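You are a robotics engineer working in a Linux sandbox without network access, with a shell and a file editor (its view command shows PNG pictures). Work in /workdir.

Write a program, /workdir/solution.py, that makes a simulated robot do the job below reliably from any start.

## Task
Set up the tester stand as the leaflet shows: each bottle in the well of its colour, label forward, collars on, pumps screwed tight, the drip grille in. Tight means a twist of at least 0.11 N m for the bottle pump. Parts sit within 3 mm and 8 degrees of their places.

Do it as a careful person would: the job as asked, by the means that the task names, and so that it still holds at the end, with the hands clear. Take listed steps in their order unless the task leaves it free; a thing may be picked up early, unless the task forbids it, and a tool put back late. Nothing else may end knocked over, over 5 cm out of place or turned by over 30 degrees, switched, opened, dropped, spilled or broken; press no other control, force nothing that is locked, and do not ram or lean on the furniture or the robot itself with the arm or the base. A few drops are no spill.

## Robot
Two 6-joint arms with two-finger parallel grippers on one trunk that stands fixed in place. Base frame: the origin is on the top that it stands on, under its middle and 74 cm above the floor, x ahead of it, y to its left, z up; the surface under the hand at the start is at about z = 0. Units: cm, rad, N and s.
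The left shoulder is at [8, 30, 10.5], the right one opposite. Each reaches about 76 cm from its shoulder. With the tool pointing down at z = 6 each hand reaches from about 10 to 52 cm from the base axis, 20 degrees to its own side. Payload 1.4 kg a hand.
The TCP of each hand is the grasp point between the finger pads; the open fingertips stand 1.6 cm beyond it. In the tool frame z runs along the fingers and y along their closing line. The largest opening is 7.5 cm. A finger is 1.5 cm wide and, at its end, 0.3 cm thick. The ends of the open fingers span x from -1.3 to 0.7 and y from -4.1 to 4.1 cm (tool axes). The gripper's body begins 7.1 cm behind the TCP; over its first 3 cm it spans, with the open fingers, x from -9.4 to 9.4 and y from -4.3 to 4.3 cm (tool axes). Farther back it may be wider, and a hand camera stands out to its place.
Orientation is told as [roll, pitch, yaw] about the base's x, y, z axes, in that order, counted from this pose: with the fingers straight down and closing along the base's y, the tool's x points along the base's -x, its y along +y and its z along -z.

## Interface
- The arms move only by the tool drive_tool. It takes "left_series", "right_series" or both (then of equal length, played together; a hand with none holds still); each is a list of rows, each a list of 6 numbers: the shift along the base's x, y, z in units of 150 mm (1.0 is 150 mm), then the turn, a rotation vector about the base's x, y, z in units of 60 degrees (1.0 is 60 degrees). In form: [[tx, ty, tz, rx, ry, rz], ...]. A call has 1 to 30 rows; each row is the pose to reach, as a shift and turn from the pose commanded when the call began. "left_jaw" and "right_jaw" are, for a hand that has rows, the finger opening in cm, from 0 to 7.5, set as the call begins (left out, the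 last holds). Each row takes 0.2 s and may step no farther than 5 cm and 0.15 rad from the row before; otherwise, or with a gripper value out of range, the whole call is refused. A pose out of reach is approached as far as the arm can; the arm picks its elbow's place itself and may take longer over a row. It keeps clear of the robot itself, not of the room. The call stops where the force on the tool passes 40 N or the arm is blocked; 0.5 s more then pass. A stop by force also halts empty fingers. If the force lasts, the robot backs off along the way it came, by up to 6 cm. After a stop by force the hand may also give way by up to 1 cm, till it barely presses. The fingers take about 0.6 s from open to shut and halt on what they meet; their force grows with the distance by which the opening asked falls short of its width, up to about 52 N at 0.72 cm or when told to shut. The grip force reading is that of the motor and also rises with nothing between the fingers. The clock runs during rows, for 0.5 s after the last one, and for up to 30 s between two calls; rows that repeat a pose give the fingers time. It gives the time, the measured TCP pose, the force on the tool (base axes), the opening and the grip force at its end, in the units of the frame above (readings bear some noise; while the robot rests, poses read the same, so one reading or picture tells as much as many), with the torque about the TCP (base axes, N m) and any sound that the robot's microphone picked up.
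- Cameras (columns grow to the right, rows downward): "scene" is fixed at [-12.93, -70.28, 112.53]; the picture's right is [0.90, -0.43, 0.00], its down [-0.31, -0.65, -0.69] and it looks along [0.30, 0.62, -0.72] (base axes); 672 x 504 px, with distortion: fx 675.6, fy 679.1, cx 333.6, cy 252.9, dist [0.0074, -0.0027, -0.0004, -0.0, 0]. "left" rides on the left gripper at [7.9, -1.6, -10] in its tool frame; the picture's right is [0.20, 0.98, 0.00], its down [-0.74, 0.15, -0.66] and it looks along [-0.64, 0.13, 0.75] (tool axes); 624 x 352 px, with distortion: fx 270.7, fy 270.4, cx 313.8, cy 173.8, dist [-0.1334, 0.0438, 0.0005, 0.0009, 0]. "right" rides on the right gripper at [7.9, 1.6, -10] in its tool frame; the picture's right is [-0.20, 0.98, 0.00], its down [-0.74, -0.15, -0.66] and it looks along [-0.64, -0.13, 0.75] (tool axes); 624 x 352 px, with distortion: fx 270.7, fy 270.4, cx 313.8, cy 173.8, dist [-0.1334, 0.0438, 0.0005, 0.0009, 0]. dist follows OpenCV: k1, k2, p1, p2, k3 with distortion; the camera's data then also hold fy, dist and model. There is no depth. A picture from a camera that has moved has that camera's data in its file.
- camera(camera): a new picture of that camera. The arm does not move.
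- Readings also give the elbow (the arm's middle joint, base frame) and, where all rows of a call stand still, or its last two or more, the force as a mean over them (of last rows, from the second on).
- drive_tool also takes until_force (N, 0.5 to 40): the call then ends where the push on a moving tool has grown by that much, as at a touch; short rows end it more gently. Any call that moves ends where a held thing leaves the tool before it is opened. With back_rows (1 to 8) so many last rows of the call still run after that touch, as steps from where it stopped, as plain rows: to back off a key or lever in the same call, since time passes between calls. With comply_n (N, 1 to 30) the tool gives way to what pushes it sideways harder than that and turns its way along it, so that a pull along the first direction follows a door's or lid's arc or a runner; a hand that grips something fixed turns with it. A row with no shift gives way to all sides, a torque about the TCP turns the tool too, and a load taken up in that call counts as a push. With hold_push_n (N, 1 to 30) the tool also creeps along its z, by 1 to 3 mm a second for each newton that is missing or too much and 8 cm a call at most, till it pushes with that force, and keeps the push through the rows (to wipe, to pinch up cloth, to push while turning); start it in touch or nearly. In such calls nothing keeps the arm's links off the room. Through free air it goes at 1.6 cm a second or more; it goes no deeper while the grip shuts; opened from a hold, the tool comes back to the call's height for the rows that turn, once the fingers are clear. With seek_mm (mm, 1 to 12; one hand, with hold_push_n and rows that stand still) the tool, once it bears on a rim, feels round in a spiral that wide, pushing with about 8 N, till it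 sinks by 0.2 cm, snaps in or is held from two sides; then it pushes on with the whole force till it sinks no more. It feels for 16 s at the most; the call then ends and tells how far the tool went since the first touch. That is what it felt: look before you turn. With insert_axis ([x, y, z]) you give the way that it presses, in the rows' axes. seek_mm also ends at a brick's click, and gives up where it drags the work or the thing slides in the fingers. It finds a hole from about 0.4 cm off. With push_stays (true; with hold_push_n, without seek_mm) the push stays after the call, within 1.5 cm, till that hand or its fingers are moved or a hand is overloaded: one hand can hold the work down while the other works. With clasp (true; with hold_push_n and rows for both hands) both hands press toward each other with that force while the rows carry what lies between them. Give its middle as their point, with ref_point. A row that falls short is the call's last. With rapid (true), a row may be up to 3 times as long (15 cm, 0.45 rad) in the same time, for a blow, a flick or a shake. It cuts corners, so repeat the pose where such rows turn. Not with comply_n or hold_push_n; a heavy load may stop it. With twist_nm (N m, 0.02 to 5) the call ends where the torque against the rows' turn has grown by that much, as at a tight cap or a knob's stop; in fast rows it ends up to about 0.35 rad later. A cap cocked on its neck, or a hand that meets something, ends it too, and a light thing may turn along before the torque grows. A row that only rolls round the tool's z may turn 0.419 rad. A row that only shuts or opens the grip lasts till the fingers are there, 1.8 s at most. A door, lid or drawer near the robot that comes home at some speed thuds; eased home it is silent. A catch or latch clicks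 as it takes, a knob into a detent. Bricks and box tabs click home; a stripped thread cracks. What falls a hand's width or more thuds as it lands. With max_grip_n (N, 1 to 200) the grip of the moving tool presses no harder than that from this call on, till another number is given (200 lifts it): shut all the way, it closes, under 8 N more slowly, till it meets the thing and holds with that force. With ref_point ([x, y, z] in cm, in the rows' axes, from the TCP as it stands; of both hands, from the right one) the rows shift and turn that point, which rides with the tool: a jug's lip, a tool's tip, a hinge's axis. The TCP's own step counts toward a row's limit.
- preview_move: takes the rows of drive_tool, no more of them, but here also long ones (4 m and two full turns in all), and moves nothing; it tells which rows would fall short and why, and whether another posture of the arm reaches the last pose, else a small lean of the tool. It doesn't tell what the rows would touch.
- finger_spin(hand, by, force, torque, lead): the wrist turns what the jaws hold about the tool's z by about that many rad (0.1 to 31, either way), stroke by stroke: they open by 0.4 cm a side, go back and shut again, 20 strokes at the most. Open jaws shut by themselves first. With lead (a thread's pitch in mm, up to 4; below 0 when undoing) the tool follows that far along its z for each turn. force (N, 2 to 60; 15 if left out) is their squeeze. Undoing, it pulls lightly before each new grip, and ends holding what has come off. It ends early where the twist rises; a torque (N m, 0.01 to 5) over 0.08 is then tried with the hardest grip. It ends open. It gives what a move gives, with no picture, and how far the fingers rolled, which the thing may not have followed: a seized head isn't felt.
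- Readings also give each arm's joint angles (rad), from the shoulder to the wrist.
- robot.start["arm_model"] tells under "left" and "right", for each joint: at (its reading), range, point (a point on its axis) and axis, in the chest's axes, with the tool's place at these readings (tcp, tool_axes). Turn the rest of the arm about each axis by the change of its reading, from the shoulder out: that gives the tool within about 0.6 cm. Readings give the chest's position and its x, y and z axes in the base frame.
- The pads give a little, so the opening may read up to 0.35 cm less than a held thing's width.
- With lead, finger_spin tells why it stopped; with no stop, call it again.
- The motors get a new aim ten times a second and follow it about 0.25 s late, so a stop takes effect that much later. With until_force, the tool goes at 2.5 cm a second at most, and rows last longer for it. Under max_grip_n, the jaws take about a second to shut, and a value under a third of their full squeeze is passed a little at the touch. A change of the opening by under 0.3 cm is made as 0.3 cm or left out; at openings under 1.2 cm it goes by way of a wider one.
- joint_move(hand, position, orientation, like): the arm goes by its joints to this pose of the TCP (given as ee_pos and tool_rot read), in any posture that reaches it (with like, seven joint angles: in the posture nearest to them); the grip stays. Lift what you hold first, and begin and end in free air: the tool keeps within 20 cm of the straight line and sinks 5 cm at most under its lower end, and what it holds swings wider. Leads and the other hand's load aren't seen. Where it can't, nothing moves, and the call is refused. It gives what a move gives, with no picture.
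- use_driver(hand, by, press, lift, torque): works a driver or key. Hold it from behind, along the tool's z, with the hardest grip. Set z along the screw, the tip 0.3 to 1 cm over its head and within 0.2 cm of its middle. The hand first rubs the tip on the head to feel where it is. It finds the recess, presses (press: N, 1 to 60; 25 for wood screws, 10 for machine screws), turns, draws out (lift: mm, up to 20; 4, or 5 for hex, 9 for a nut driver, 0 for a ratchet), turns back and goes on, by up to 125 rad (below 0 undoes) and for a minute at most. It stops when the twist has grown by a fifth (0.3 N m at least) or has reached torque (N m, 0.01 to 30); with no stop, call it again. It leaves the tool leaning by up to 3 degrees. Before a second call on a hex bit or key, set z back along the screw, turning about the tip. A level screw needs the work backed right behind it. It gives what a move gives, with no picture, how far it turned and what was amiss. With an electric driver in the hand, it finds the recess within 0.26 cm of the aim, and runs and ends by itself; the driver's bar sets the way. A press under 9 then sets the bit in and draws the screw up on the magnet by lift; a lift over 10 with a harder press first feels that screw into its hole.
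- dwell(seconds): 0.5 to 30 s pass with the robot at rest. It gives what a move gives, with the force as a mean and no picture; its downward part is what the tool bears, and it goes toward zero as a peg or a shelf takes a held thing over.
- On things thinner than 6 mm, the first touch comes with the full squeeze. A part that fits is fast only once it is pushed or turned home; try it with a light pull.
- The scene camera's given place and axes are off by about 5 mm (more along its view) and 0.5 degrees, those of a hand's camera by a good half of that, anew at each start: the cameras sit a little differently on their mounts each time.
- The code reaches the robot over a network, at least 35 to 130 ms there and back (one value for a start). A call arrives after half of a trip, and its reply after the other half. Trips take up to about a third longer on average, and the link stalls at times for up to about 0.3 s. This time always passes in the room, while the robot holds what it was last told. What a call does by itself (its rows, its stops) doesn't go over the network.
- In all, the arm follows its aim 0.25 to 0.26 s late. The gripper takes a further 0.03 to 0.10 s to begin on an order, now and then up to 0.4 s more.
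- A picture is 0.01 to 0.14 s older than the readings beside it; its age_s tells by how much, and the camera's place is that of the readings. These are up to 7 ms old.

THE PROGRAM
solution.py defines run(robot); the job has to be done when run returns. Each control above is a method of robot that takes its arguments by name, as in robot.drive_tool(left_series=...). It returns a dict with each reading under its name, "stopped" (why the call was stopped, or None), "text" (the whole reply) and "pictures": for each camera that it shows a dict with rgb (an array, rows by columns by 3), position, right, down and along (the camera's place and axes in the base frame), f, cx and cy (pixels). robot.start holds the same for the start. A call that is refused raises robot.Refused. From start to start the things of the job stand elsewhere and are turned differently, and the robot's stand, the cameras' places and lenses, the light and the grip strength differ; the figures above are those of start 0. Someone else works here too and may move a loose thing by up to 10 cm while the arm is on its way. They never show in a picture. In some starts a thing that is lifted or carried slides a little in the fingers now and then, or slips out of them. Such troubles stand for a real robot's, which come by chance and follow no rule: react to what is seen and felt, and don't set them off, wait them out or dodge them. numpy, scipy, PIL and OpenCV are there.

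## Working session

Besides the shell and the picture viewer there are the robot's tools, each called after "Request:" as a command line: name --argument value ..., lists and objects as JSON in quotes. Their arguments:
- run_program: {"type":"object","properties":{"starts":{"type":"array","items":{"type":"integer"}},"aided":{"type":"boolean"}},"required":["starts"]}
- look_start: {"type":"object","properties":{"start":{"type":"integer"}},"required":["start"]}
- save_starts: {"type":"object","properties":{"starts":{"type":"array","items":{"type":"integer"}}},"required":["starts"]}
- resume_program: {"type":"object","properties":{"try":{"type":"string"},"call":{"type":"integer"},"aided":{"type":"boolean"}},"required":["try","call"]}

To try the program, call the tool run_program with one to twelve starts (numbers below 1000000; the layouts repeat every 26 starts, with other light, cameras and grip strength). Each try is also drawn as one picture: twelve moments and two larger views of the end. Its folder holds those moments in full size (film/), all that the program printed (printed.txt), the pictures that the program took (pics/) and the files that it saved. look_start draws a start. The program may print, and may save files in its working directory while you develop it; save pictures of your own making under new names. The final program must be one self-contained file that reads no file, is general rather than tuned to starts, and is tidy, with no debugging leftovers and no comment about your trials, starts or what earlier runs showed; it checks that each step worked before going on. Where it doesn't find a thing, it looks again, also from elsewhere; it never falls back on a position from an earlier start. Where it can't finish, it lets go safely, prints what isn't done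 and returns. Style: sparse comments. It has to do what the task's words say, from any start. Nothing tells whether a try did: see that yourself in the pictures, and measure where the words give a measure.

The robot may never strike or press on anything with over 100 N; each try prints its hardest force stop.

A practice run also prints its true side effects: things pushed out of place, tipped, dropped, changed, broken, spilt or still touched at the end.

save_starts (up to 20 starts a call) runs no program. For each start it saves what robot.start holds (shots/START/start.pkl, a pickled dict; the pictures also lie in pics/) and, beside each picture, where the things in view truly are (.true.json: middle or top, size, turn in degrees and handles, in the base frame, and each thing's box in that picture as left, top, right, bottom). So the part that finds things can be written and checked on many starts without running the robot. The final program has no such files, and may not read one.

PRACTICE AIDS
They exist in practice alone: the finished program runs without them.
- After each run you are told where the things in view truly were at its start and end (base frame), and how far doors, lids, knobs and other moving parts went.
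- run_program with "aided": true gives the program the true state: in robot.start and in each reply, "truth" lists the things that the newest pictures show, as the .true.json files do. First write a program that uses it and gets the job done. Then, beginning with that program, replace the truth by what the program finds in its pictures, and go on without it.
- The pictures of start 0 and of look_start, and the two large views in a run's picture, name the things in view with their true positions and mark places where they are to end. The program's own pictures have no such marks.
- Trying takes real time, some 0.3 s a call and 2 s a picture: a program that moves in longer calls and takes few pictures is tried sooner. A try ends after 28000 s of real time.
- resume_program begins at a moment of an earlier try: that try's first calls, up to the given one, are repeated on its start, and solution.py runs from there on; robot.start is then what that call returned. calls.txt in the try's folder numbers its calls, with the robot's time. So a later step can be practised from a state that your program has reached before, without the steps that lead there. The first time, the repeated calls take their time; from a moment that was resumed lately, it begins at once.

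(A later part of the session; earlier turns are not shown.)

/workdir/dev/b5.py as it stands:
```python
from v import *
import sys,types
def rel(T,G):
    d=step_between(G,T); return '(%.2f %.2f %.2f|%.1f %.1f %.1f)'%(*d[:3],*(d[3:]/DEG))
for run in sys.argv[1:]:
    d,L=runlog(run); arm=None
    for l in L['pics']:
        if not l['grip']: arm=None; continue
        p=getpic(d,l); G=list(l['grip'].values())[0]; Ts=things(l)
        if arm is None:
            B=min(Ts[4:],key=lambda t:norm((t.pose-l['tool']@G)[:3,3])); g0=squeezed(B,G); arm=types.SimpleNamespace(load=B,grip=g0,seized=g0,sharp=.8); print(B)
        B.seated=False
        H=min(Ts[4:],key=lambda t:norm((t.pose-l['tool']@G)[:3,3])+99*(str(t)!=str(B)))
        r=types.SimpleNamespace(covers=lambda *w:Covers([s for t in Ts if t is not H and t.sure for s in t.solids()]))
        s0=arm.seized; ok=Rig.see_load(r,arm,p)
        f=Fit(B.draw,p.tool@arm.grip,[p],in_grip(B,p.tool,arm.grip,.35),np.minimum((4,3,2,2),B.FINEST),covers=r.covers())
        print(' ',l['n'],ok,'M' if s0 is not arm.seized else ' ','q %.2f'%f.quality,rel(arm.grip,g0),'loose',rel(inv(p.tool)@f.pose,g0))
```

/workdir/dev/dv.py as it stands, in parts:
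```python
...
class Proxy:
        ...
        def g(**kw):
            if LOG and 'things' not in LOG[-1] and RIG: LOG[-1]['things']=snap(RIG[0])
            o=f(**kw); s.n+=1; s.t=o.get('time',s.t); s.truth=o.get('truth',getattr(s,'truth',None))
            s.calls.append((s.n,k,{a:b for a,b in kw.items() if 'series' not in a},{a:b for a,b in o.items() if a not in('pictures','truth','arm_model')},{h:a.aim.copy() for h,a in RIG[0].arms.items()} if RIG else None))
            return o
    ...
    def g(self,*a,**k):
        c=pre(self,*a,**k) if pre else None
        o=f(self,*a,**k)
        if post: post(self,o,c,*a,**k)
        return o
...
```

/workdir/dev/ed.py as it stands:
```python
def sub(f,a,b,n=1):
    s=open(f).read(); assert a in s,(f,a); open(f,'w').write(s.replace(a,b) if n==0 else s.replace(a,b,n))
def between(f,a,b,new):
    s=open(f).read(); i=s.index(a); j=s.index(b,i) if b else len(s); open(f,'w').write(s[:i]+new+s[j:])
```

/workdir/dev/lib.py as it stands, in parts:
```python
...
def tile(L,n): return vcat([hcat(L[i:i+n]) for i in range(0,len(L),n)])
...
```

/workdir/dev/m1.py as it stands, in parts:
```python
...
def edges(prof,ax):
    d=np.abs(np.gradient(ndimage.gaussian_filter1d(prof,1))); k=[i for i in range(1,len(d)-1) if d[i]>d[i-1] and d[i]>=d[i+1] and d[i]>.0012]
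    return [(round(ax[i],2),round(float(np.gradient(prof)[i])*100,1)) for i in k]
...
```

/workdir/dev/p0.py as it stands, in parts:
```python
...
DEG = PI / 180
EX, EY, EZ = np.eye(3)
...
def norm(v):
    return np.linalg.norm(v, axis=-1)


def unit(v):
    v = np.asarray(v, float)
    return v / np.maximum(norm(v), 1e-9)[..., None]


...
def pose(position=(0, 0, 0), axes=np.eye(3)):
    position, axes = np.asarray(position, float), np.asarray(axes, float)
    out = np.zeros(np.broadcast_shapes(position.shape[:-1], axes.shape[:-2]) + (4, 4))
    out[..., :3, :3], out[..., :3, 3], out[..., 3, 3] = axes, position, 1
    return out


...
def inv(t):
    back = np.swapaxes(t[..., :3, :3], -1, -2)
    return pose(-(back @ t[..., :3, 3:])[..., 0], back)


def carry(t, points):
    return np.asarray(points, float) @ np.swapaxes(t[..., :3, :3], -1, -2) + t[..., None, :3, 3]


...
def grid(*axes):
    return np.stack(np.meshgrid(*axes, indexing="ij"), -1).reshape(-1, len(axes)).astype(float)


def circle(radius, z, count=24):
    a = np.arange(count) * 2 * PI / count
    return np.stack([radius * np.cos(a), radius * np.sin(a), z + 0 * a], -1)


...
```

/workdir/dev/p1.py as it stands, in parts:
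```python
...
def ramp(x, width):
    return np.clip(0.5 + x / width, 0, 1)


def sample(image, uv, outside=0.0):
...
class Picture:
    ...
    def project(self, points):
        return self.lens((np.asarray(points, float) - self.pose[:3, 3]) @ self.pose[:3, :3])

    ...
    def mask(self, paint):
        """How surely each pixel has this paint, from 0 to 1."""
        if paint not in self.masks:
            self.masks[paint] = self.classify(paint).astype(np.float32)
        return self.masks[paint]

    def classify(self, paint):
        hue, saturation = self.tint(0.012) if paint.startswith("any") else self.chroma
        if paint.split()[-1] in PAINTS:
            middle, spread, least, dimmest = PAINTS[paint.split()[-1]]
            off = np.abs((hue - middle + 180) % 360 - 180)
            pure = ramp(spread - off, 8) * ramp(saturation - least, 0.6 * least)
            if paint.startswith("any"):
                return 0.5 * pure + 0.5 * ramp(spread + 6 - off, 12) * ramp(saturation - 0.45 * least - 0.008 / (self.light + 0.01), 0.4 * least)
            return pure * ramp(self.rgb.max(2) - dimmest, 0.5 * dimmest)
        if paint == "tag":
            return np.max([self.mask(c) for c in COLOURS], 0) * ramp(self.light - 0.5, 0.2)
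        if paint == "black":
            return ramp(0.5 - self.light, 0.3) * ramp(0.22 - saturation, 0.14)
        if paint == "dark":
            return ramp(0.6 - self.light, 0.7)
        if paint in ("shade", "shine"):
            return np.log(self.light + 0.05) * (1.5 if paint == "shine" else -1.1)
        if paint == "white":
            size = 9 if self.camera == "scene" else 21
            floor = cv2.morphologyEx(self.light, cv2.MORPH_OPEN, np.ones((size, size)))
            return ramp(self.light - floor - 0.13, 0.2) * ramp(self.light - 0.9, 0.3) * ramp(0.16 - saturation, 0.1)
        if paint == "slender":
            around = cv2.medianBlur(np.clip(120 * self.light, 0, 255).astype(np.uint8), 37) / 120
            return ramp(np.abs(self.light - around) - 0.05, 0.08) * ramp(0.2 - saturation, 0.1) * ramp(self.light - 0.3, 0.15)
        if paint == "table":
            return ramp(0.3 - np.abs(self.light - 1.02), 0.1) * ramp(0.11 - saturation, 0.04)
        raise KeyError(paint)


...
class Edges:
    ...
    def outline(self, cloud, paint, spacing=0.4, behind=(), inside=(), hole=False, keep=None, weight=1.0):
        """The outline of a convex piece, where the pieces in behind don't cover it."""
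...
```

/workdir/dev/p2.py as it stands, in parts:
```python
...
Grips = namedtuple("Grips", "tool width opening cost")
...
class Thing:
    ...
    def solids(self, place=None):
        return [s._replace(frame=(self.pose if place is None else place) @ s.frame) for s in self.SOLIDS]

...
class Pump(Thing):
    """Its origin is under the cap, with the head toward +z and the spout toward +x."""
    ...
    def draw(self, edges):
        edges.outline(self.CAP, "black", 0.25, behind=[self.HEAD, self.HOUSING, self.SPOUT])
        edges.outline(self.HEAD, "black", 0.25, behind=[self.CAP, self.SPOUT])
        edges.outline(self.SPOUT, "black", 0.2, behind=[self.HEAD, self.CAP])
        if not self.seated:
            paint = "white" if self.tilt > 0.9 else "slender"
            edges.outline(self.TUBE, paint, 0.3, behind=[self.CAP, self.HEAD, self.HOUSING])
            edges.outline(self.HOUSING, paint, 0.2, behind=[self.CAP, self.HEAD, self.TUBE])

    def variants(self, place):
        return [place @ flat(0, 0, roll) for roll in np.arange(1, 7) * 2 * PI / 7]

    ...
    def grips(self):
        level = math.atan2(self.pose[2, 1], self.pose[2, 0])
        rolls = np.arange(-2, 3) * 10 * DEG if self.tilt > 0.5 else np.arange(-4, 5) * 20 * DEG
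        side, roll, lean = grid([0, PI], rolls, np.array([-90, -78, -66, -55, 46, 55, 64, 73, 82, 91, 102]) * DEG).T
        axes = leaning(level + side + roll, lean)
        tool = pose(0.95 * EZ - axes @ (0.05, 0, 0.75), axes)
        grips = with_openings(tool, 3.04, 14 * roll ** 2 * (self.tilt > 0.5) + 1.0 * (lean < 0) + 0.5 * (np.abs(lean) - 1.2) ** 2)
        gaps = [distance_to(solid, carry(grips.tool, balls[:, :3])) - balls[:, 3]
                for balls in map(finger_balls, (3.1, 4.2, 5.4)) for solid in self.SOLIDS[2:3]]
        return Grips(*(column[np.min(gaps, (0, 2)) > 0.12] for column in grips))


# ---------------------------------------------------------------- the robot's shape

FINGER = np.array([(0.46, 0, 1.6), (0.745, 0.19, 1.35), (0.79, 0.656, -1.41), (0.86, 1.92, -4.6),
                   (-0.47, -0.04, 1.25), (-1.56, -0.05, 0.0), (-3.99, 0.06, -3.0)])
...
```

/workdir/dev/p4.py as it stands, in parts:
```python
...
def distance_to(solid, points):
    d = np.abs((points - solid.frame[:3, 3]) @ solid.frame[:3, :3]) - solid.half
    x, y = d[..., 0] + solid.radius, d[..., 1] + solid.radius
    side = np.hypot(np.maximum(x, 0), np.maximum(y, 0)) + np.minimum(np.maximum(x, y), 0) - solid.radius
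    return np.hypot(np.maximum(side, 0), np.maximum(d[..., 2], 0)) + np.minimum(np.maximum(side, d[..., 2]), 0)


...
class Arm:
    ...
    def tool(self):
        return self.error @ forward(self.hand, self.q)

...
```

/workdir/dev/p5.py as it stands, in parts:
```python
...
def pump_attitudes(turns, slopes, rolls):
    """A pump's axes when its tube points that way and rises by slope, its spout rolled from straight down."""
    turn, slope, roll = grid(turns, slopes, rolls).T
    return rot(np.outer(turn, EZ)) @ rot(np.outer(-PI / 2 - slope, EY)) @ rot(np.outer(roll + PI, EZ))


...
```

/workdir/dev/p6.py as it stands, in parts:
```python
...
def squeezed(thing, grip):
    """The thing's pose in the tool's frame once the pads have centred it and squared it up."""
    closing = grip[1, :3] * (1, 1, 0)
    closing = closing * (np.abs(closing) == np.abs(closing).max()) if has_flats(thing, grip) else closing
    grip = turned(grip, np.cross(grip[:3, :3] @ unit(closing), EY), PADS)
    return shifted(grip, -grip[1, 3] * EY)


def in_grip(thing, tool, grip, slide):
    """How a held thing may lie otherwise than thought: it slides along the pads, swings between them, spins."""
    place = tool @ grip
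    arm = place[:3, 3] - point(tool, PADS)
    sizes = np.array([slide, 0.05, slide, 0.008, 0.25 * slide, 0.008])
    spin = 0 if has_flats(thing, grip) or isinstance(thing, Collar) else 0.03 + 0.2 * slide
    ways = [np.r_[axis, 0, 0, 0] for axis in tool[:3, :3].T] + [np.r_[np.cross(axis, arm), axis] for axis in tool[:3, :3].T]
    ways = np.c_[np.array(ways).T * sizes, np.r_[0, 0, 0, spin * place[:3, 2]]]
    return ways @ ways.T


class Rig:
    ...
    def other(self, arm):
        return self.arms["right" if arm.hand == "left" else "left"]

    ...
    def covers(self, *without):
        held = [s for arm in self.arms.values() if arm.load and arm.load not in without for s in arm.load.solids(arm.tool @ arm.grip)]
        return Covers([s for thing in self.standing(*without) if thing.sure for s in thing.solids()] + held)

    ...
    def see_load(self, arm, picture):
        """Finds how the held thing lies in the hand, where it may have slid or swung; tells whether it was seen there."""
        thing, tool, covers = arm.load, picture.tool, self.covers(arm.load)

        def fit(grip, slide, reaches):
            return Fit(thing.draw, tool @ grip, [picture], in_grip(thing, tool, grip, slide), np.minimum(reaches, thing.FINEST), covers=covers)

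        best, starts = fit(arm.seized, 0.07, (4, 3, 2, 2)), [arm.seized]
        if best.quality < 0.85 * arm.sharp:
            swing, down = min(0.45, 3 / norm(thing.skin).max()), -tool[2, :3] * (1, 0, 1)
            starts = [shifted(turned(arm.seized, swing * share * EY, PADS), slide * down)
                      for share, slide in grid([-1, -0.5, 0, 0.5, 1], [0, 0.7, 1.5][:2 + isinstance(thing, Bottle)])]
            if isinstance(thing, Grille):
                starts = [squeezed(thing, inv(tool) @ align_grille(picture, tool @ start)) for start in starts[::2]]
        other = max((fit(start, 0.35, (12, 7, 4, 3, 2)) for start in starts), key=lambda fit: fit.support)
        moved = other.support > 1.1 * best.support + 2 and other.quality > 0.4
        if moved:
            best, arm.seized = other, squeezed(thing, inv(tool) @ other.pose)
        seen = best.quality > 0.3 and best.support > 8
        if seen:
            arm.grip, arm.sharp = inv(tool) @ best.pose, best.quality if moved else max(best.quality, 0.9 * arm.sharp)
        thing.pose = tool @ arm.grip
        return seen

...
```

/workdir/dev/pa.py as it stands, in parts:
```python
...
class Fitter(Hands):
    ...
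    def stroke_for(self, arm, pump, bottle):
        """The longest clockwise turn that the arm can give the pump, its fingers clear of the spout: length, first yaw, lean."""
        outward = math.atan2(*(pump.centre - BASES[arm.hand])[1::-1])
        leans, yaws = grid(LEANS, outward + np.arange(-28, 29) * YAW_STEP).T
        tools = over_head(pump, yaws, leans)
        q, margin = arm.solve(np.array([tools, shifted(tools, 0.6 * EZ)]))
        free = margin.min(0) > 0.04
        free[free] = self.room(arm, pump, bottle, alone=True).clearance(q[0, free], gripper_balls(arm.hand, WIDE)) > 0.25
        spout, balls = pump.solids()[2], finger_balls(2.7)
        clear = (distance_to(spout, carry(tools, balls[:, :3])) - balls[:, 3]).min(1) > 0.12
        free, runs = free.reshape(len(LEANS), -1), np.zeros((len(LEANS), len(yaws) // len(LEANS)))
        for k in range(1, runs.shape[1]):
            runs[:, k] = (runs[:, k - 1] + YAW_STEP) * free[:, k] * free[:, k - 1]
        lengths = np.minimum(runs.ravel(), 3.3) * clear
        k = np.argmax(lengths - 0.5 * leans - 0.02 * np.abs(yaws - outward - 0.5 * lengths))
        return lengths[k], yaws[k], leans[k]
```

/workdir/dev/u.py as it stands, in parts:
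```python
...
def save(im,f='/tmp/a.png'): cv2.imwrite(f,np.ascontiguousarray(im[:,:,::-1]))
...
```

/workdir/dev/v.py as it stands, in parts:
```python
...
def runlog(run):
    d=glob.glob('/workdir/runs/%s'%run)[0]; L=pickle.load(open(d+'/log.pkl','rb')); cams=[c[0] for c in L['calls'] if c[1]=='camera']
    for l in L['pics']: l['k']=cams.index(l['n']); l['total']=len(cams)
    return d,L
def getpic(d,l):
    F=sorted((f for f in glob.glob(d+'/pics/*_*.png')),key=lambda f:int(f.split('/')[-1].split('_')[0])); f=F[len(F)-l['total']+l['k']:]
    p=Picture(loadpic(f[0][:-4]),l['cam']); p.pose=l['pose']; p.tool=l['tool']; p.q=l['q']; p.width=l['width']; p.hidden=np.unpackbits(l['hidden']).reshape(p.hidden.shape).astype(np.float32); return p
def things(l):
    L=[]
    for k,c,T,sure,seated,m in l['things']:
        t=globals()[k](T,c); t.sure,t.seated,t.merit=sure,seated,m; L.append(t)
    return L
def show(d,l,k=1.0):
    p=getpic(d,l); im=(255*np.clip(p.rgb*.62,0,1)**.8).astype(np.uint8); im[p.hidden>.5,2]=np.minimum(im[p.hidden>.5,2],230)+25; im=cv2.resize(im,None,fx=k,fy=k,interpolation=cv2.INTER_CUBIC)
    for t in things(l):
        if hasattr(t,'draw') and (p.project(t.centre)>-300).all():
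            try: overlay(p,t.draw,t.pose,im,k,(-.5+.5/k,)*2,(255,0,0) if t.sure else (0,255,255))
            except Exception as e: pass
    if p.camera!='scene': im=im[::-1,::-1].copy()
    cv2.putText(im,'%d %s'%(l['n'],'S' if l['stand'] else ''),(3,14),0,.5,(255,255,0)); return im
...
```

View /tmp/a.png

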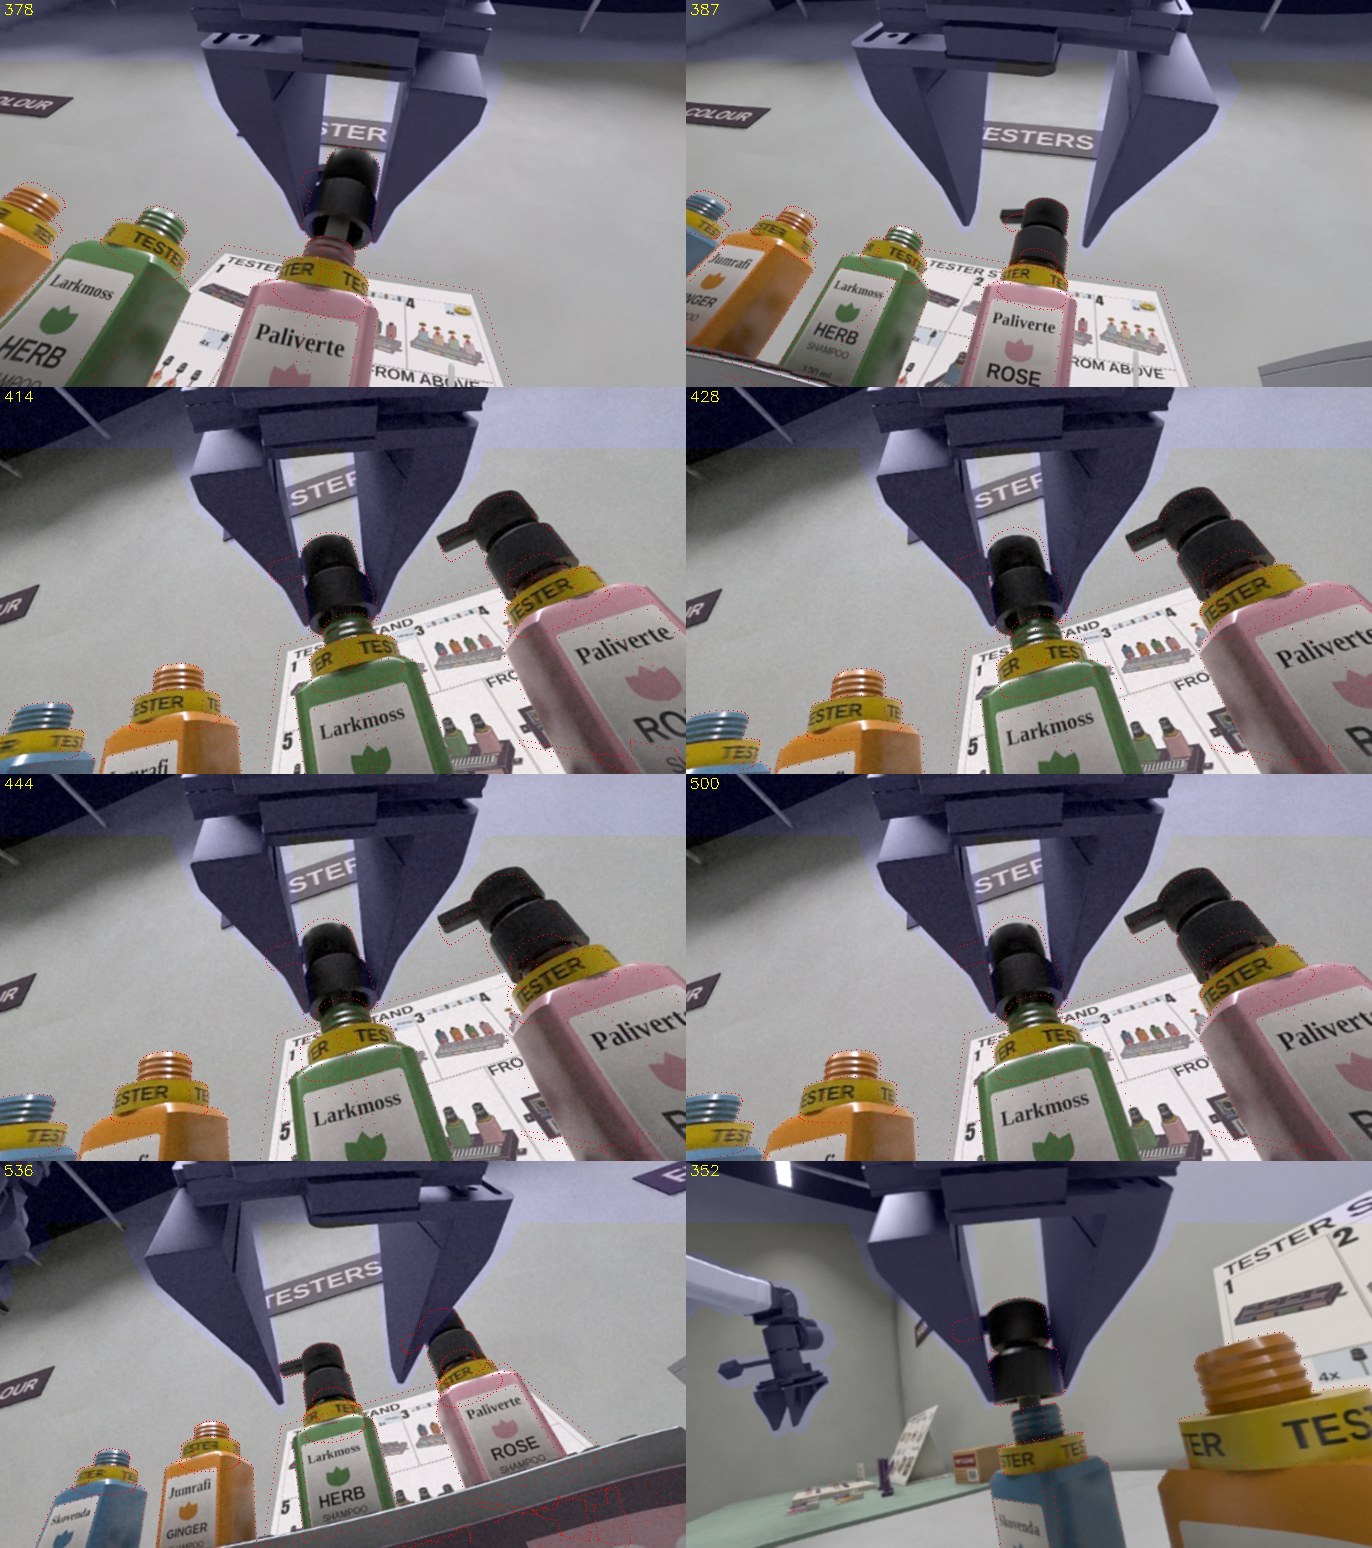

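```bash
cd /workdir/dev; cat > b7.py <<'E'
from v import *
import sys
out=[]
for run,ns in (('013_start4',(97,)),('012_start1',(350,363,399,401,406)),('012_start4',(340,373))):
    d,L=runlog(run); k=0
    for l in L['pics']:
        if not l['grip'] or (ns and l['n'] not in ns): continue
        G=list(l['grip'].values())[0]; Ts=things(l); B=min(Ts[4:],key=lambda t:norm((t.pose-l['tool']@G)[:3,3]))
        p=getpic(d,l); B.seated=False; B.pose=l['tool']@G
        im=show(d,l,2.0)[240:,2*270:2*370]; m=cv2.resize((255*p.mask('slender'))[::-1,::-1].astype(np.uint8),None,fx=2,fy=2)[240:,540:740]
        out+= [im,np.dstack([m]*3)]
        print(l['n'],sample(p.light,p.project(carry(B.pose,np.outer([-1,-2,-3,-4],EZ)))).round(2))
save(tile(out,8))
E
python b7.py
```

```text
97 [0.52 0.58 0.62 0.67]
350 [0.51 0.58 0.69 0.64]
363 [0.5  0.61 0.79 0.82]
399 [0.46 0.56 0.56 0.6 ]
401 [0.49 0.53 0.49 0.62]
406 [0.49 0.55 0.53 0.64]
340 [0.6  0.56 0.63 0.59]
373 [0.67 0.61 0.68 0.69]
```

View /tmp/a.png

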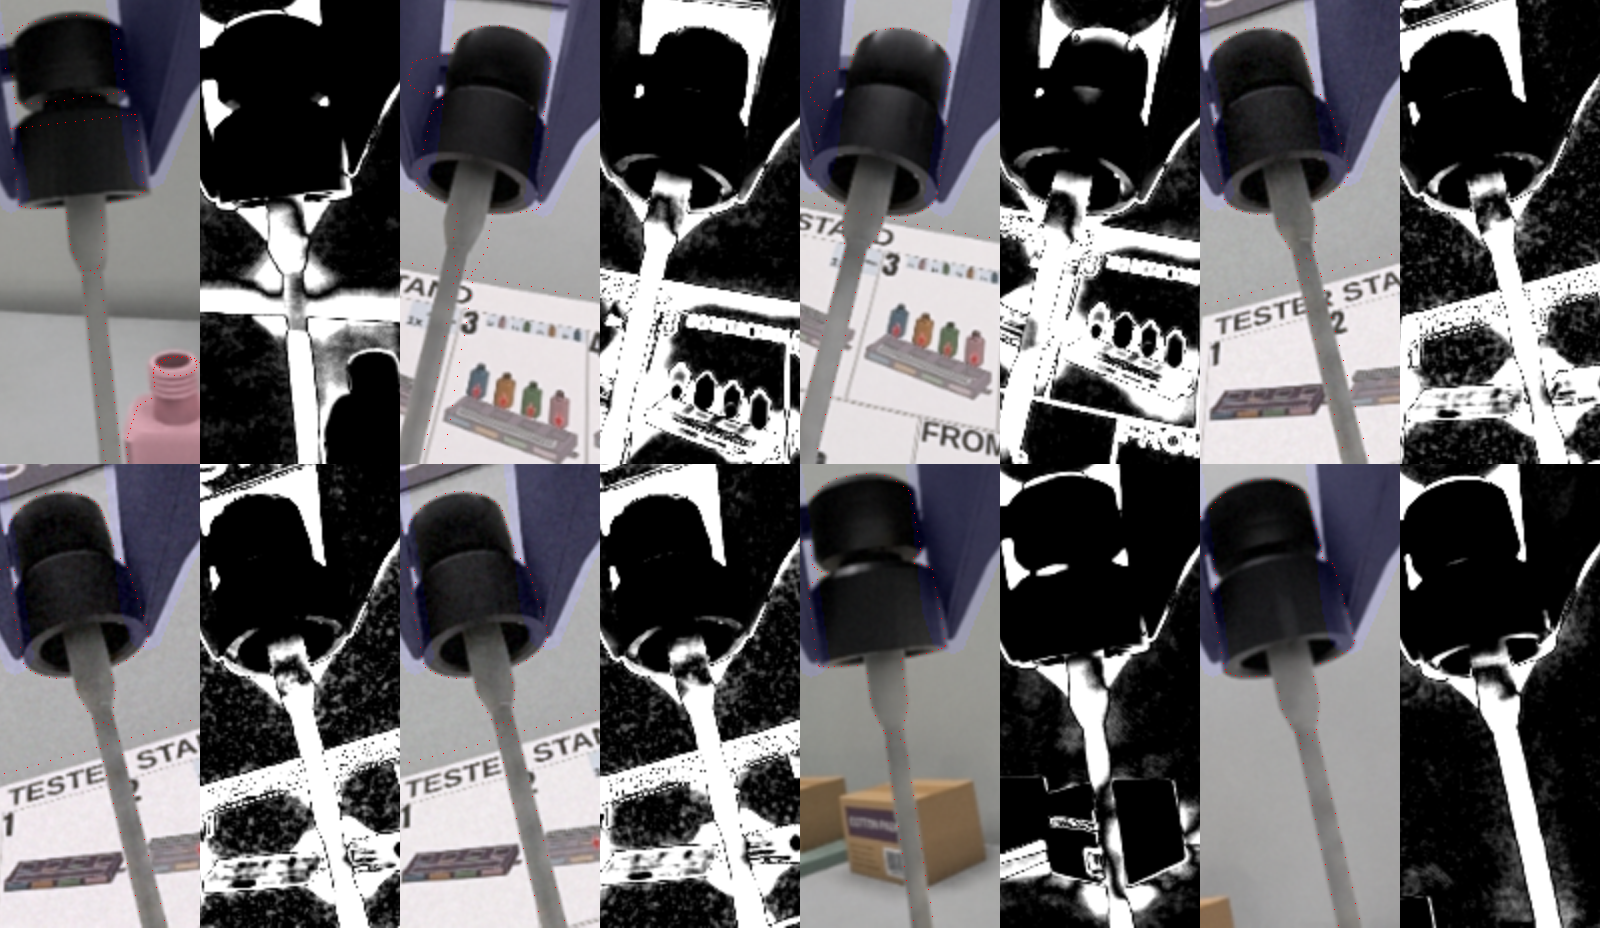

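```bash
cd /workdir/dev; python - <<'E'
from ed import *
between('p1.py','''        if paint == "slender":''','''        if paint == "table":''','''        if paint == "grey":
            return ramp(0.8 - self.light, 0.3) * ramp(self.light - 0.35, 0.15) * ramp(0.17 - saturation, 0.1)
''')
sub('p2.py','"white" if self.tilt > 0.9 else "slender"','"white" if self.tilt > 0.9 else "grey"')
sub('p2.py','''behind=[self.CAP, self.HEAD, self.TUBE])
''','''behind=[self.CAP, self.HEAD, self.TUBE])
            if unit(edges.eye)[2] < -0.25 and norm(edges.eye) < 25:
                edges.outline(circle(1.2, 0), "shade", 0.25, behind=[self.HOUSING])
''')
between('p2.py','''        gaps = [distance_to(solid''','''

# ---------------------------------------------------------------- the robot's shape''','''        gaps = self.spout_gaps(grips.tool, grips.width)
        grips = grips._replace(cost=grips.cost + 5 * np.maximum(0.6 - gaps, 0))
        return Grips(*(column[gaps > 0.33] for column in grips))

    def spout_gaps(self, tools, width):
        """How far the spout is from the fingers' way when they close to that width; tools are in the pump's frame."""
        x, y, z = carry(inv(tools), grid(np.linspace(1.3, 2.95, 8), [-0.36, 0.36], [3.35, 4.1])).T
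        return np.max([width / 2 + 0.25 - np.abs(y), x - 0.8, z - 1.6, 0.78 * (0.81 * z - 1.56 - x)], 0).min(0)
''')
sub('p6.py','''self.covers(arm.load)

        def fit(grip''','''self.covers(arm.load)
        thing.pose = tool @ arm.grip

        def fit(grip''')
sub('b5.py',"        B.seated=False\n","        B.seated=False\n        if not isinstance(B,Pump): continue\n")
E
python b5.py 012_start1 012_start4 013_start4 | grep -v -e bottle -e collar -e grille | awk 'NR%2==1 || / M /' | cut -c1-110
python - <<'E'
from lib import *
p=Pump(pose((0,0,1.55),pump_attitudes([0],[3.5*DEG],[1.35])[0])); g=p.grips(); n=len(g.cost)
import collections
print(n,collections.Counter(np.round(np.arcsin(-g.tool[:,2,0])/DEG).astype(int).tolist()))
E
```

```text
pump
  350 True   q 0.82 (-0.04 0.14 0.06|0.3 0.3 -0.4) loose (-0.11 0.30 -0.02|1.2 0.7 -1.7)
  354 True   q 0.80 (-0.04 0.14 0.06|0.5 0.2 -0.6) loose (-0.10 0.29 -0.01|1.3 0.6 -1.7)
  363 True M q 0.82 (-0.13 0.39 -0.01|4.9 1.5 -0.3) loose (-0.14 0.43 -0.03|5.1 1.6 -1.6)
  371 True   q 0.83 (-0.12 0.41 0.02|6.4 2.0 -0.6) loose (-0.14 0.44 0.01|7.1 2.3 -1.4)
  378 True   q 0.65 (-0.14 0.42 0.04|5.3 1.4 -0.4) loose (-0.15 0.46 0.02|5.7 1.5 -0.3)
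pump
  399 True   q 0.84 (0.04 -0.06 -0.00|2.0 0.7 0.5) loose (0.05 -0.12 0.04|2.3 0.7 2.6)
  404 True   q 0.83 (0.04 0.00 -0.02|1.1 0.7 0.9) loose (0.04 -0.03 -0.01|1.8 0.7 4.2)
  411 True   q 0.78 (0.05 -0.05 -0.05|1.6 0.5 -0.1) loose (0.04 -0.03 -0.03|2.7 0.8 -0.5)
  417 True   q 0.87 (0.04 -0.05 -0.02|2.0 0.6 -0.2) loose (0.05 -0.09 0.02|2.5 0.7 -0.5)
  425 True   q 0.84 (0.04 -0.05 -0.02|2.3 0.7 -0.2) loose (0.04 -0.06 0.01|3.2 0.9 -0.6)
  431 True   q 0.86 (0.03 -0.05 -0.01|2.6 0.8 -0.3) loose (0.03 -0.09 0.03|3.5 1.0 -0.4)
  441 True M q 0.85 (0.04 -0.10 0.04|3.8 1.0 0.7) loose (0.04 -0.12 0.06|3.7 0.9 1.0)
  449 True   q 0.81 (0.04 -0.10 0.05|4.4 1.2 0.6) loose (0.03 -0.08 0.05|5.1 1.4 0.6)
  459 True   q 0.89 (0.04 -0.10 0.05|4.6 1.3 0.7) loose (0.03 -0.07 0.04|5.0 1.3 0.6)
  472 True   q 0.84 (0.03 -0.10 0.05|4.6 1.3 0.7) loose (0.02 -0.07 0.05|5.1 1.4 1.3)
  480 True   q 0.92 (0.03 -0.10 0.05|4.6 1.3 0.8) loose (0.02 -0.08 0.04|5.0 1.4 1.3)
  487 True   q 0.83 (0.04 -0.10 0.05|4.5 1.2 0.8) loose (0.03 -0.11 0.06|4.7 1.2 2.0)
  495 True   q 0.87 (0.03 -0.10 0.05|4.5 1.3 0.9) loose (0.03 -0.11 0.07|4.8 1.3 1.5)
  504 True   q 0.86 (0.04 -0.10 0.05|4.6 1.3 0.7) loose (0.03 -0.08 0.05|5.1 1.3 0.9)
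  516 True M q 0.89 (0.00 0.02 0.04|7.2 2.0 -0.4) loose (0.00 0.03 0.03|7.3 1.9 0.0)
  525 True   q 0.78 (0.00 0.01 0.02|6.8 2.0 -0.3) loose (0.00 0.05 -0.02|6.7 1.9 0.9)
pump
  340 True   q 0.75 (0.07 -0.02 0.01|-0.5 -2.0 1.1) loose (0.06 -0.04 -0.00|-1.2 -2.7 2.4)
  344 True   q 0.75 (0.07 -0.02 0.01|-0.5 -2.0 1.1) loose (0.06 -0.03 -0.00|-1.1 -2.6 2.0)
  352 True   q 0.87 (-0.04 -0.03 0.02|-0.1 -0.4 0.0) loose (-0.05 -0.07 0.03|-0.2 -0.7 0.6)
  357 True   q 0.83 (-0.04 -0.03 0.02|-0.2 -0.4 0.0) loose (-0.04 -0.07 0.03|-0.5 -0.7 0.4)
  371 True   q 0.72 (-0.07 -0.03 -0.09|-0.3 0.2 -0.3) loose (-0.08 0.03 -0.13|-0.3 0.3 -4.5)
  375 True   q 0.79 (-0.07 0.06 -0.12|-0.3 0.3 0.7) loose (-0.09 0.25 -0.21|0.3 0.4 1.8)
  385 True M q 0.84 (-0.08 0.26 -0.21|0.4 0.2 0.1) loose (-0.10 0.29 -0.22|0.7 0.4 0.1)
pump
  94 True M q 0.63 (0.19 -0.46 -0.17|-14.4 -4.4 13.8) loose (0.15 -0.46 -0.20|-12.4 -5.7 8.4)
  97 True M q 0.76 (0.07 0.11 -0.31|-1.9 -4.4 45.6) loose (0.05 0.13 -0.32|-1.9 -4.7 42.3)
  99 True M q 0.65 (0.06 0.14 -0.31|-2.7 -4.1 76.0) loose (0.06 0.15 -0.32|-2.7 -4.3 73.5)
  101 True M q 0.62 (0.06 0.12 -0.31|-3.8 -3.6 106.5) loose (0.05 0.15 -0.32|-4.2 -3.7 104.5)
  103 True M q 0.70 (0.08 0.08 -0.28|-4.3 -3.5 136.5) loose (0.06 0.12 -0.32|-5.2 -2.8 134.8)
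  105 True M q 0.76 (0.06 0.13 -0.31|-6.4 -1.7 166.2) loose (0.05 0.16 -0.33|-6.9 -1.2 164.0)
  107 True M q 0.76 (0.06 0.13 -0.32|6.5 -0.3 -163.8) loose (0.05 0.14 -0.32|6.9 -0.3 -165.9)
  109 True M q 0.77 (0.06 0.14 -0.33|5.4 -2.2 -134.5) loose (0.05 0.15 -0.33|5.7 -2.3 -136.5)
  111 True M q 0.76 (0.06 0.13 -0.31|4.3 -2.7 -104.4) loose (0.05 0.14 -0.32|4.5 -3.0 -106.1)
  113 True M q 0.77 (0.06 0.14 -0.32|3.2 -3.5 -74.9) loose (0.05 0.15 -0.33|3.2 -4.0 -77.1)
  115 True M q 0.77 (0.06 0.13 -0.32|2.1 -4.0 -45.3) loose (0.05 0.15 -0.33|2.1 -4.3 -47.4)
  117 True M q 0.78 (0.05 0.14 -0.33|0.7 -4.5 -15.4) loose (0.04 0.16 -0.34|0.5 -4.8 -15.4)
  119 True M q 0.75 (0.06 0.12 -0.31|0.0 -4.3 13.6) loose (0.05 0.14 -0.33|-0.3 -4.7 10.2)
140 Counter({-78: 20, -66: 20, 78: 20, -90: 18, -55: 18, 89: 16, 82: 12, 73: 8, 64: 4, -9223372036854775808: 2, 55: 2})<stdin>:4: RuntimeWarning: invalid value encountered in arcsin
<stdin>:4: RuntimeWarning: invalid value encountered in cast
```

```bash
cd /workdir/dev; python - <<'E'
from ed import *
sub('p6.py','''    sizes = np.array([slide, 0.05, slide, 0.008, 0.25 * slide, 0.008])''','''    skew = 0.008 + 0.08 * slide * isinstance(thing, Pump)
    sizes = np.array([slide, 0.05, slide, skew, 0.25 * slide, skew])''')
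sub('p6.py','''            best, arm.seized = other, squeezed(thing, inv(tool) @ other.pose)''','''            best, grip = other, inv(tool) @ other.pose
            arm.seized = grip if isinstance(thing, Pump) else squeezed(thing, grip)''')
between('pa.py','''        spout, balls = pump.solids()''','''        free, runs =''','''        clear = pump.spout_gaps(inv(pump.pose) @ tools, 2.7) > 0.25
''')
E
python b5.py 013_start4 | tail -5; ./mk.sh dv.py e6.py
```

```text
  111 True   q 0.77 (0.04 0.13 -0.31|1.4 -4.6 -13.2) loose (0.04 0.15 -0.32|1.2 -4.6 -13.8)
  113 True   q 0.77 (0.04 0.14 -0.31|1.4 -4.7 -13.2) loose (0.04 0.16 -0.33|1.0 -4.7 -14.2)
  115 True   q 0.77 (0.04 0.14 -0.31|1.3 -4.6 -13.2) loose (0.04 0.16 -0.33|0.9 -4.7 -13.8)
  117 True   q 0.78 (0.04 0.14 -0.32|1.3 -4.7 -13.2) loose (0.04 0.15 -0.33|0.9 -4.7 -14.3)
  119 True   q 0.77 (0.04 0.13 -0.31|1.3 -4.6 -13.2) loose (0.04 0.15 -0.32|1.0 -4.6 -13.8)
```

Request:
run_program --starts '[4,1]' --aided true

```text
start 4: the program ran to its end; ended at 391 s after 201 calls; force stops 0; side effects: ts pump is still touched; picture: runs/014_start4/film.png
truly, at the start (base frame, cm): blue tester bottle middle [41.4, 3.0, 5.7], turned -67.0 degrees; tester collar middle [43.7, -6.6, 0.5], turned -39.0 degrees; orange tester bottle middle [32.9, 16.9, 5.7], turned -69.0 degrees; tester collar middle [24.5, -9.8, 0.5], turned 146.0 degrees; green tester bottle middle [42.1, 14.8, 5.7], turned 31.0 degrees; tester collar middle [16.1, -17.1, 0.5], turned 4.0 degrees; pink tester bottle middle [46.1, -14.1, 5.7], turned 100.0 degrees; tester collar middle [42.9, -66.2, 0.5], turned 141.0 degrees; drip grille middle [15.1, 5.0, 0.7], turned -105.0 degrees; bottle pump middle [18.9, -56.5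, 1.5], turned -106.0 degrees; bottle pump middle [20.4, -63.9, 1.5], turned 147.0 degrees; bottle pump middle [18.5, -38.4, 1.5], turned -46.0 degrees; bottle pump middle [20.5, -48.8, 1.5], turned -103.0 degrees; leaflet middle [64.2, -35.6, 13.3], turned -90.0 degrees; sealed cotton pads carton middle [68.0, 27.0, 4.5], turned -89.0 degrees; sealed tint gloves carton middle [68.0, 55.0, 4.5], turned -82.0 degrees
truly, at the end (base frame, cm): blue tester bottle middle [36.8, -14.7, 6.6], turned -91.0 degrees; tester collar middle [43.7, -6.6, 0.5], turned -39.0 degrees; orange tester bottle middle [32.9, 16.9, 5.7], turned -69.0 degrees; tester collar middle [37.1, -14.7, 10.4], turned -144.0 degrees; green tester bottle middle [42.1, 14.8, 5.7], turned 31.0 degrees; tester collar middle [16.1, -17.1, 0.5], turned 4.0 degrees; pink tester bottle middle [46.1, -14.1, 5.7], turned 100.0 degrees; tester collar middle [42.9, -66.2, 0.5], turned 141.0 degrees; drip grille middle [15.1, 5.0, 0.7], turned -105.0 degrees; bottle pump middle [18.9, -56.5, 1.5], turned -106.0 degrees; bottle pump middle [20.4, -63.9, 1.5], turned 147.0 degrees; bottle pump middle [18.5, -38.4, 1.5], turned -46.0 degrees; bottle pump middle [37.4, -14.1, 9.4], turned 143.0 degrees; leaflet middle [64.2, -35.6, 13.3], turned -90.0 degrees
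ount asked; the commanded pose is now the measured one [-1.2, 0.2, -0.6] [0.03, -0.04, -0.02] []
#152 pump q 0.63 (-0.04 -0.01 10.24|-0.4 0.3 163.6) TRUE [36.6, -14.0, 9.3] yaw 163.0 tilt 0 [3.6, 15.0]
#158 stroke 4 L 189 lean 5 w 4.32 12.5 (0.09 0.07 -0.11|0.2 0.1 -0.3) [0.04 0.   0.  ]
#161   tw 0.15 turned -103 [-0.15  0.36 -0.13] stopped in row 7 (right hand): the torque grew by the amount asked; the commanded pose is now the measured one [-0.5, 0.1, 0.5] [-0.08, 0.04, 0.04] []
#163 pump q 0.70 (0.07 0.10 9.88|0.3 1.0 163.8) TRUE [36.8, -14.0, 9.3] yaw 161.0 tilt 0 [3.6, 15.0]
#167 stroke 5 L 189 lean 5 w 2.66 51.0 (0.01 0.01 0.19|-0.4 0.1 0.1) [-0.03 -0.04 -0.02]
#168   tw 0.2 turned -6 [ 0.08 -0.14  0.02] stopped in row 6 (right hand): the torque grew by the amount asked; the commanded pose is now the measured one [0.6, 0.8, 1.2] [0.04, 0.03, -0.03] []
#170 pump q 0.70 (0.08 0.02 10.16|-1.7 0.4 159.0) TRUE [36.8, -14.0, 9.3] yaw 159.0 tilt 0 [3.6, 15.0]
#174 stroke 6 L 189 lean 5 w 2.66 51.5 (0.00 0.04 0.15|-0.3 0.2 0.5) [ 0.03 -0.02  0.  ]
#175   tw 0.3 turned -2 [0.02 0.09 0.02] stopped in row 4 (right hand): the torque grew by the amount asked; the commanded pose is now the measured one [0.1, -0.2, 0.5] [0.06, 0.06, 0.03] []
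#177 pump q 0.73 (0.08 0.02 10.12|-2.9 0.6 157.7) TRUE [36.8, -14.1, 9.3] yaw 158.0 tilt 0 [3.6, 15.0]
#181 stroke 7 L 189 lean 5 w 2.66 51.0 (0.11 0.03 0.10|-0.3 0.2 0.2) [-0.03  0.01 -0.03]
#182   tw 0.45 turned -4 [0.06 0.01 0.02] stopped in row 5 (right hand): the torque grew by the amount asked; the commanded pose is now the measured one [-0.3, -0.4, 0.1] [0.06, 0.04, 0.04] []
#184 pump q 0.74 (0.07 0.03 10.04|-3.7 -0.0 155.7) TRUE [36.8, -14.1, 9.3] yaw 156.0 tilt 0 [3.6, 15.0]
#188 stroke 8 L 185 lean 5 w 2.66 50.8 (-0.05 0.02 0.17|-0.5 0.3 -0.1) [0.03 0.   0.04]
#189   tw 0.7 turned -8 [0.11 0.04 0.02] stopped in row 9 (right hand): the torque grew by the amount asked; the commanded pose is now the measured one [0.1, 1.2, 0.4] [0.05, 0.02, 0.13] []
#191 pump q 0.67 (0.08 -0.03 10.10|-3.8 0.6 151.7) TRUE [36.8, -14.1, 9.3] yaw 152.0 tilt 0 [3.6, 15.0]
#196 stroke 9 L 180 lean 5 w 2.63 50.7 (-0.05 0.03 -0.29|0.1 -0.2 0.1) [ 0.01 -0.03  0.01]
#199   tw 1.0 turned -129 [-0.82  0.3   0.62] stopped in row 23 (right hand): the held thing left the tool; the commanded pose is now the measured one [-0.4, 0.6, 1.2] [0.01, -0.05, -0.01] []
#201 (-0.06 0.14 10.18|-2.9 1.3 143.8) TRUE [37.4, -14.1, 9.4] yaw 143.0 tilt 4 [3.5, 15.3]

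start 1: the program ran to its end; ended at 391 s after 204 calls; force stops 0; side effects: none; picture: runs/014_start1/film.png
truly, at the start (base frame, cm): blue tester bottle middle [28.5, 55.7, 5.7], turned -55.0 degrees; tester collar middle [17.5, 29.9, 0.5], turned 56.0 degrees; orange tester bottle middle [15.4, 58.4, 5.7], turned 70.0 degrees; tester collar middle [38.6, 2.5, 0.5], turned -13.0 degrees; green tester bottle middle [43.6, 53.3, 5.7], turned -60.0 degrees; tester collar middle [44.3, 0.3, 0.5], turned 14.0 degrees; pink tester bottle middle [39.3, 61.8, 5.7], turned 78.0 degrees; tester collar middle [17.7, 20.2, 0.5], turned -47.0 degrees; drip grille middle [33.7, 45.9, 0.7], turned -5.0 degrees; bottle pump middle [47.1, 17.9, 1.5], turned -29.0 degrees; bottle pump middle [44.8, 2.0, 1.5], turned 76.0 degrees; bottle pump middle [16.8, 15.4, 1.5], turned 92.0 degrees; bottle pump middle [18.1, -4.2, 1.5], turned 177.0 degrees; leaflet middle [65.4, 13.1, 13.3], turned -90.0 degrees
truly, at the end (base frame, cm): blue tester bottle middle [36.5, 35.3, 6.5], turned -92.0 degrees; tester collar middle [17.5, 29.9, 0.5], turned 56.0 degrees; tester collar middle [38.6, 2.5, 0.5], turned -13.0 degrees; green tester bottle middle [43.6, 53.3, 5.7], turned -60.0 degrees; tester collar middle [44.3, 0.3, 0.5], turned 14.0 degrees; pink tester bottle middle [39.3, 61.8, 5.7], turned 78.0 degrees; tester collar middle [36.5, 35.3, 10.3], turned 39.0 degrees; drip grille middle [33.7, 45.9, 0.7], turned -5.0 degrees; bottle pump middle [47.1, 17.9, 1.5], turned -29.0 degrees; bottle pump middle [44.8, 2.0, 1.5], turned 76.0 degrees; bottle pump middle [37.1, 35.7, 9.3], turned 125.0 degrees; bottle pump middle [18.1, -4.2, 1.5], turned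 177.0 degrees; detangler middle [17.5, -70.5, 4.0], turned -80.0 degrees; gift tray middle [31.5, -75.0, 1.8], turned -90.0 degrees; bath foam middle [9.5, -75.5, 4.0], turned -85.0 degrees; leaflet middle [65.4, 13.1, 13.3], turned -90.0 degrees
asked; the commanded pose is now the measured one [0.8, 0.5, 3.0] [0.02, 0.02, -0.1] []
#163 pump q 0.66 (0.07 -0.07 10.14|-2.2 0.3 146.2) TRUE [36.9, 35.9, 9.3] yaw 146.0 tilt 0 [3.6, 15.0]
#167 stroke 5 L 189 lean 5 w 2.73 9.1 (-0.02 0.06 0.09|-0.5 0.3 0.2) [ 0.02  0.03 -0.05]
#168   tw 0.15 turned -8 [ 0.16 -0.05  0.02] stopped in row 6 (left hand): the torque grew by the amount asked; the commanded pose is now the measured one [0.5, -0.2, 0.2] [0.0, -0.06, 0.04] []
#170 pump q 0.64 (0.09 0.01 10.10|-3.6 0.3 144.4) TRUE [36.9, 35.9, 9.3] yaw 144.0 tilt 0 [3.6, 15.0]
#173 stroke 6 L 189 lean 5 w 2.67 46.7 (-0.10 -0.05 0.17|0.0 0.0 -0.5) [-0.02  0.   -0.02]
#174   tw 0.2 turned -7 [ 0.04 -0.13 -0.01] stopped in row 6 (left hand): the torque grew by the amount asked; the commanded pose is now the measured one [-0.3, 0.0, -0.2] [0.0, -0.03, -0.01] []
#176 pump q 0.62 (0.10 0.01 10.11|-3.8 -0.3 141.9) TRUE [36.9, 35.9, 9.3] yaw 142.0 tilt 0 [3.6, 15.0]
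#179 stroke 7 L 185 lean 5 w 2.67 46.7 (0.06 -0.09 0.10|-0.0 0.1 -0.4) [ 0.05 -0.02  0.  ]
#180   tw 0.3 turned -3 [ 0.04 -0.08 -0.01] stopped in row 5 (left hand): the torque grew by the amount asked; the commanded pose is now the measured one [0.8, 0.2, 0.4] [0.05, -0.08, -0.03] []
#182 pump q 0.64 (0.04 -0.00 10.06|-3.9 0.3 140.6) TRUE [37.0, 35.9, 9.3] yaw 141.0 tilt 0 [3.6, 15.0]
#186 stroke 8 L 185 lean 0 w 2.64 46.9 (-0.07 0.03 -0.35|0.3 -0.2 0.4) [0.02 0.01 0.01]
#187   tw 0.45 turned -3 [ 0.11 -0.08 -0.05] stopped in row 5 (left hand): the torque grew by the amount asked; the commanded pose is now the measured one [0.7, -0.7, -0.4] [0.0, -0.04, 0.04] []
#189 pump q 0.57 (0.11 0.00 10.10|-4.0 0.6 138.1) TRUE [37.0, 35.9, 9.3] yaw 138.0 tilt 0 [3.6, 15.0]
#192 stroke 9 L 180 lean 5 w 2.64 46.5 (0.04 -0.05 -0.02|-0.0 -0.1 -0.2) [0.02 0.06 0.01]
#193   tw 0.7 turned -6 [-0.03  0.02 -0.01] stopped in row 8 (left hand): the torque grew by the amount asked; the commanded pose is now the measured one [0.1, -0.2, 1.0] [-0.02, 0.09, 0.09] []
#195 pump q 0.60 (0.04 0.01 10.00|-3.4 -0.1 134.2) TRUE [37.0, 35.8, 9.3] yaw 135.0 tilt 0 [3.6, 15.0]
#200 stroke 10 L 180 lean 0 w 2.67 46.2 (0.21 0.03 -0.05|-0.1 0.6 0.3) [0.01 0.01 0.05]
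#202   tw 1.0 turned -66 [-0.09 -0.04 -0.02] stopped in row 21 (left hand): the torque grew by the amount asked; the commanded pose is now the measured one [-1.2, 0.7, 1.2] [0.07, -0.19, 0.49] []
#204 (0.05 -0.07 10.00|-3.0 1.7 124.9) TRUE [37.1, 35.7, 9.3] yaw 125.0 tilt 0 [3.6, 15.0]
```

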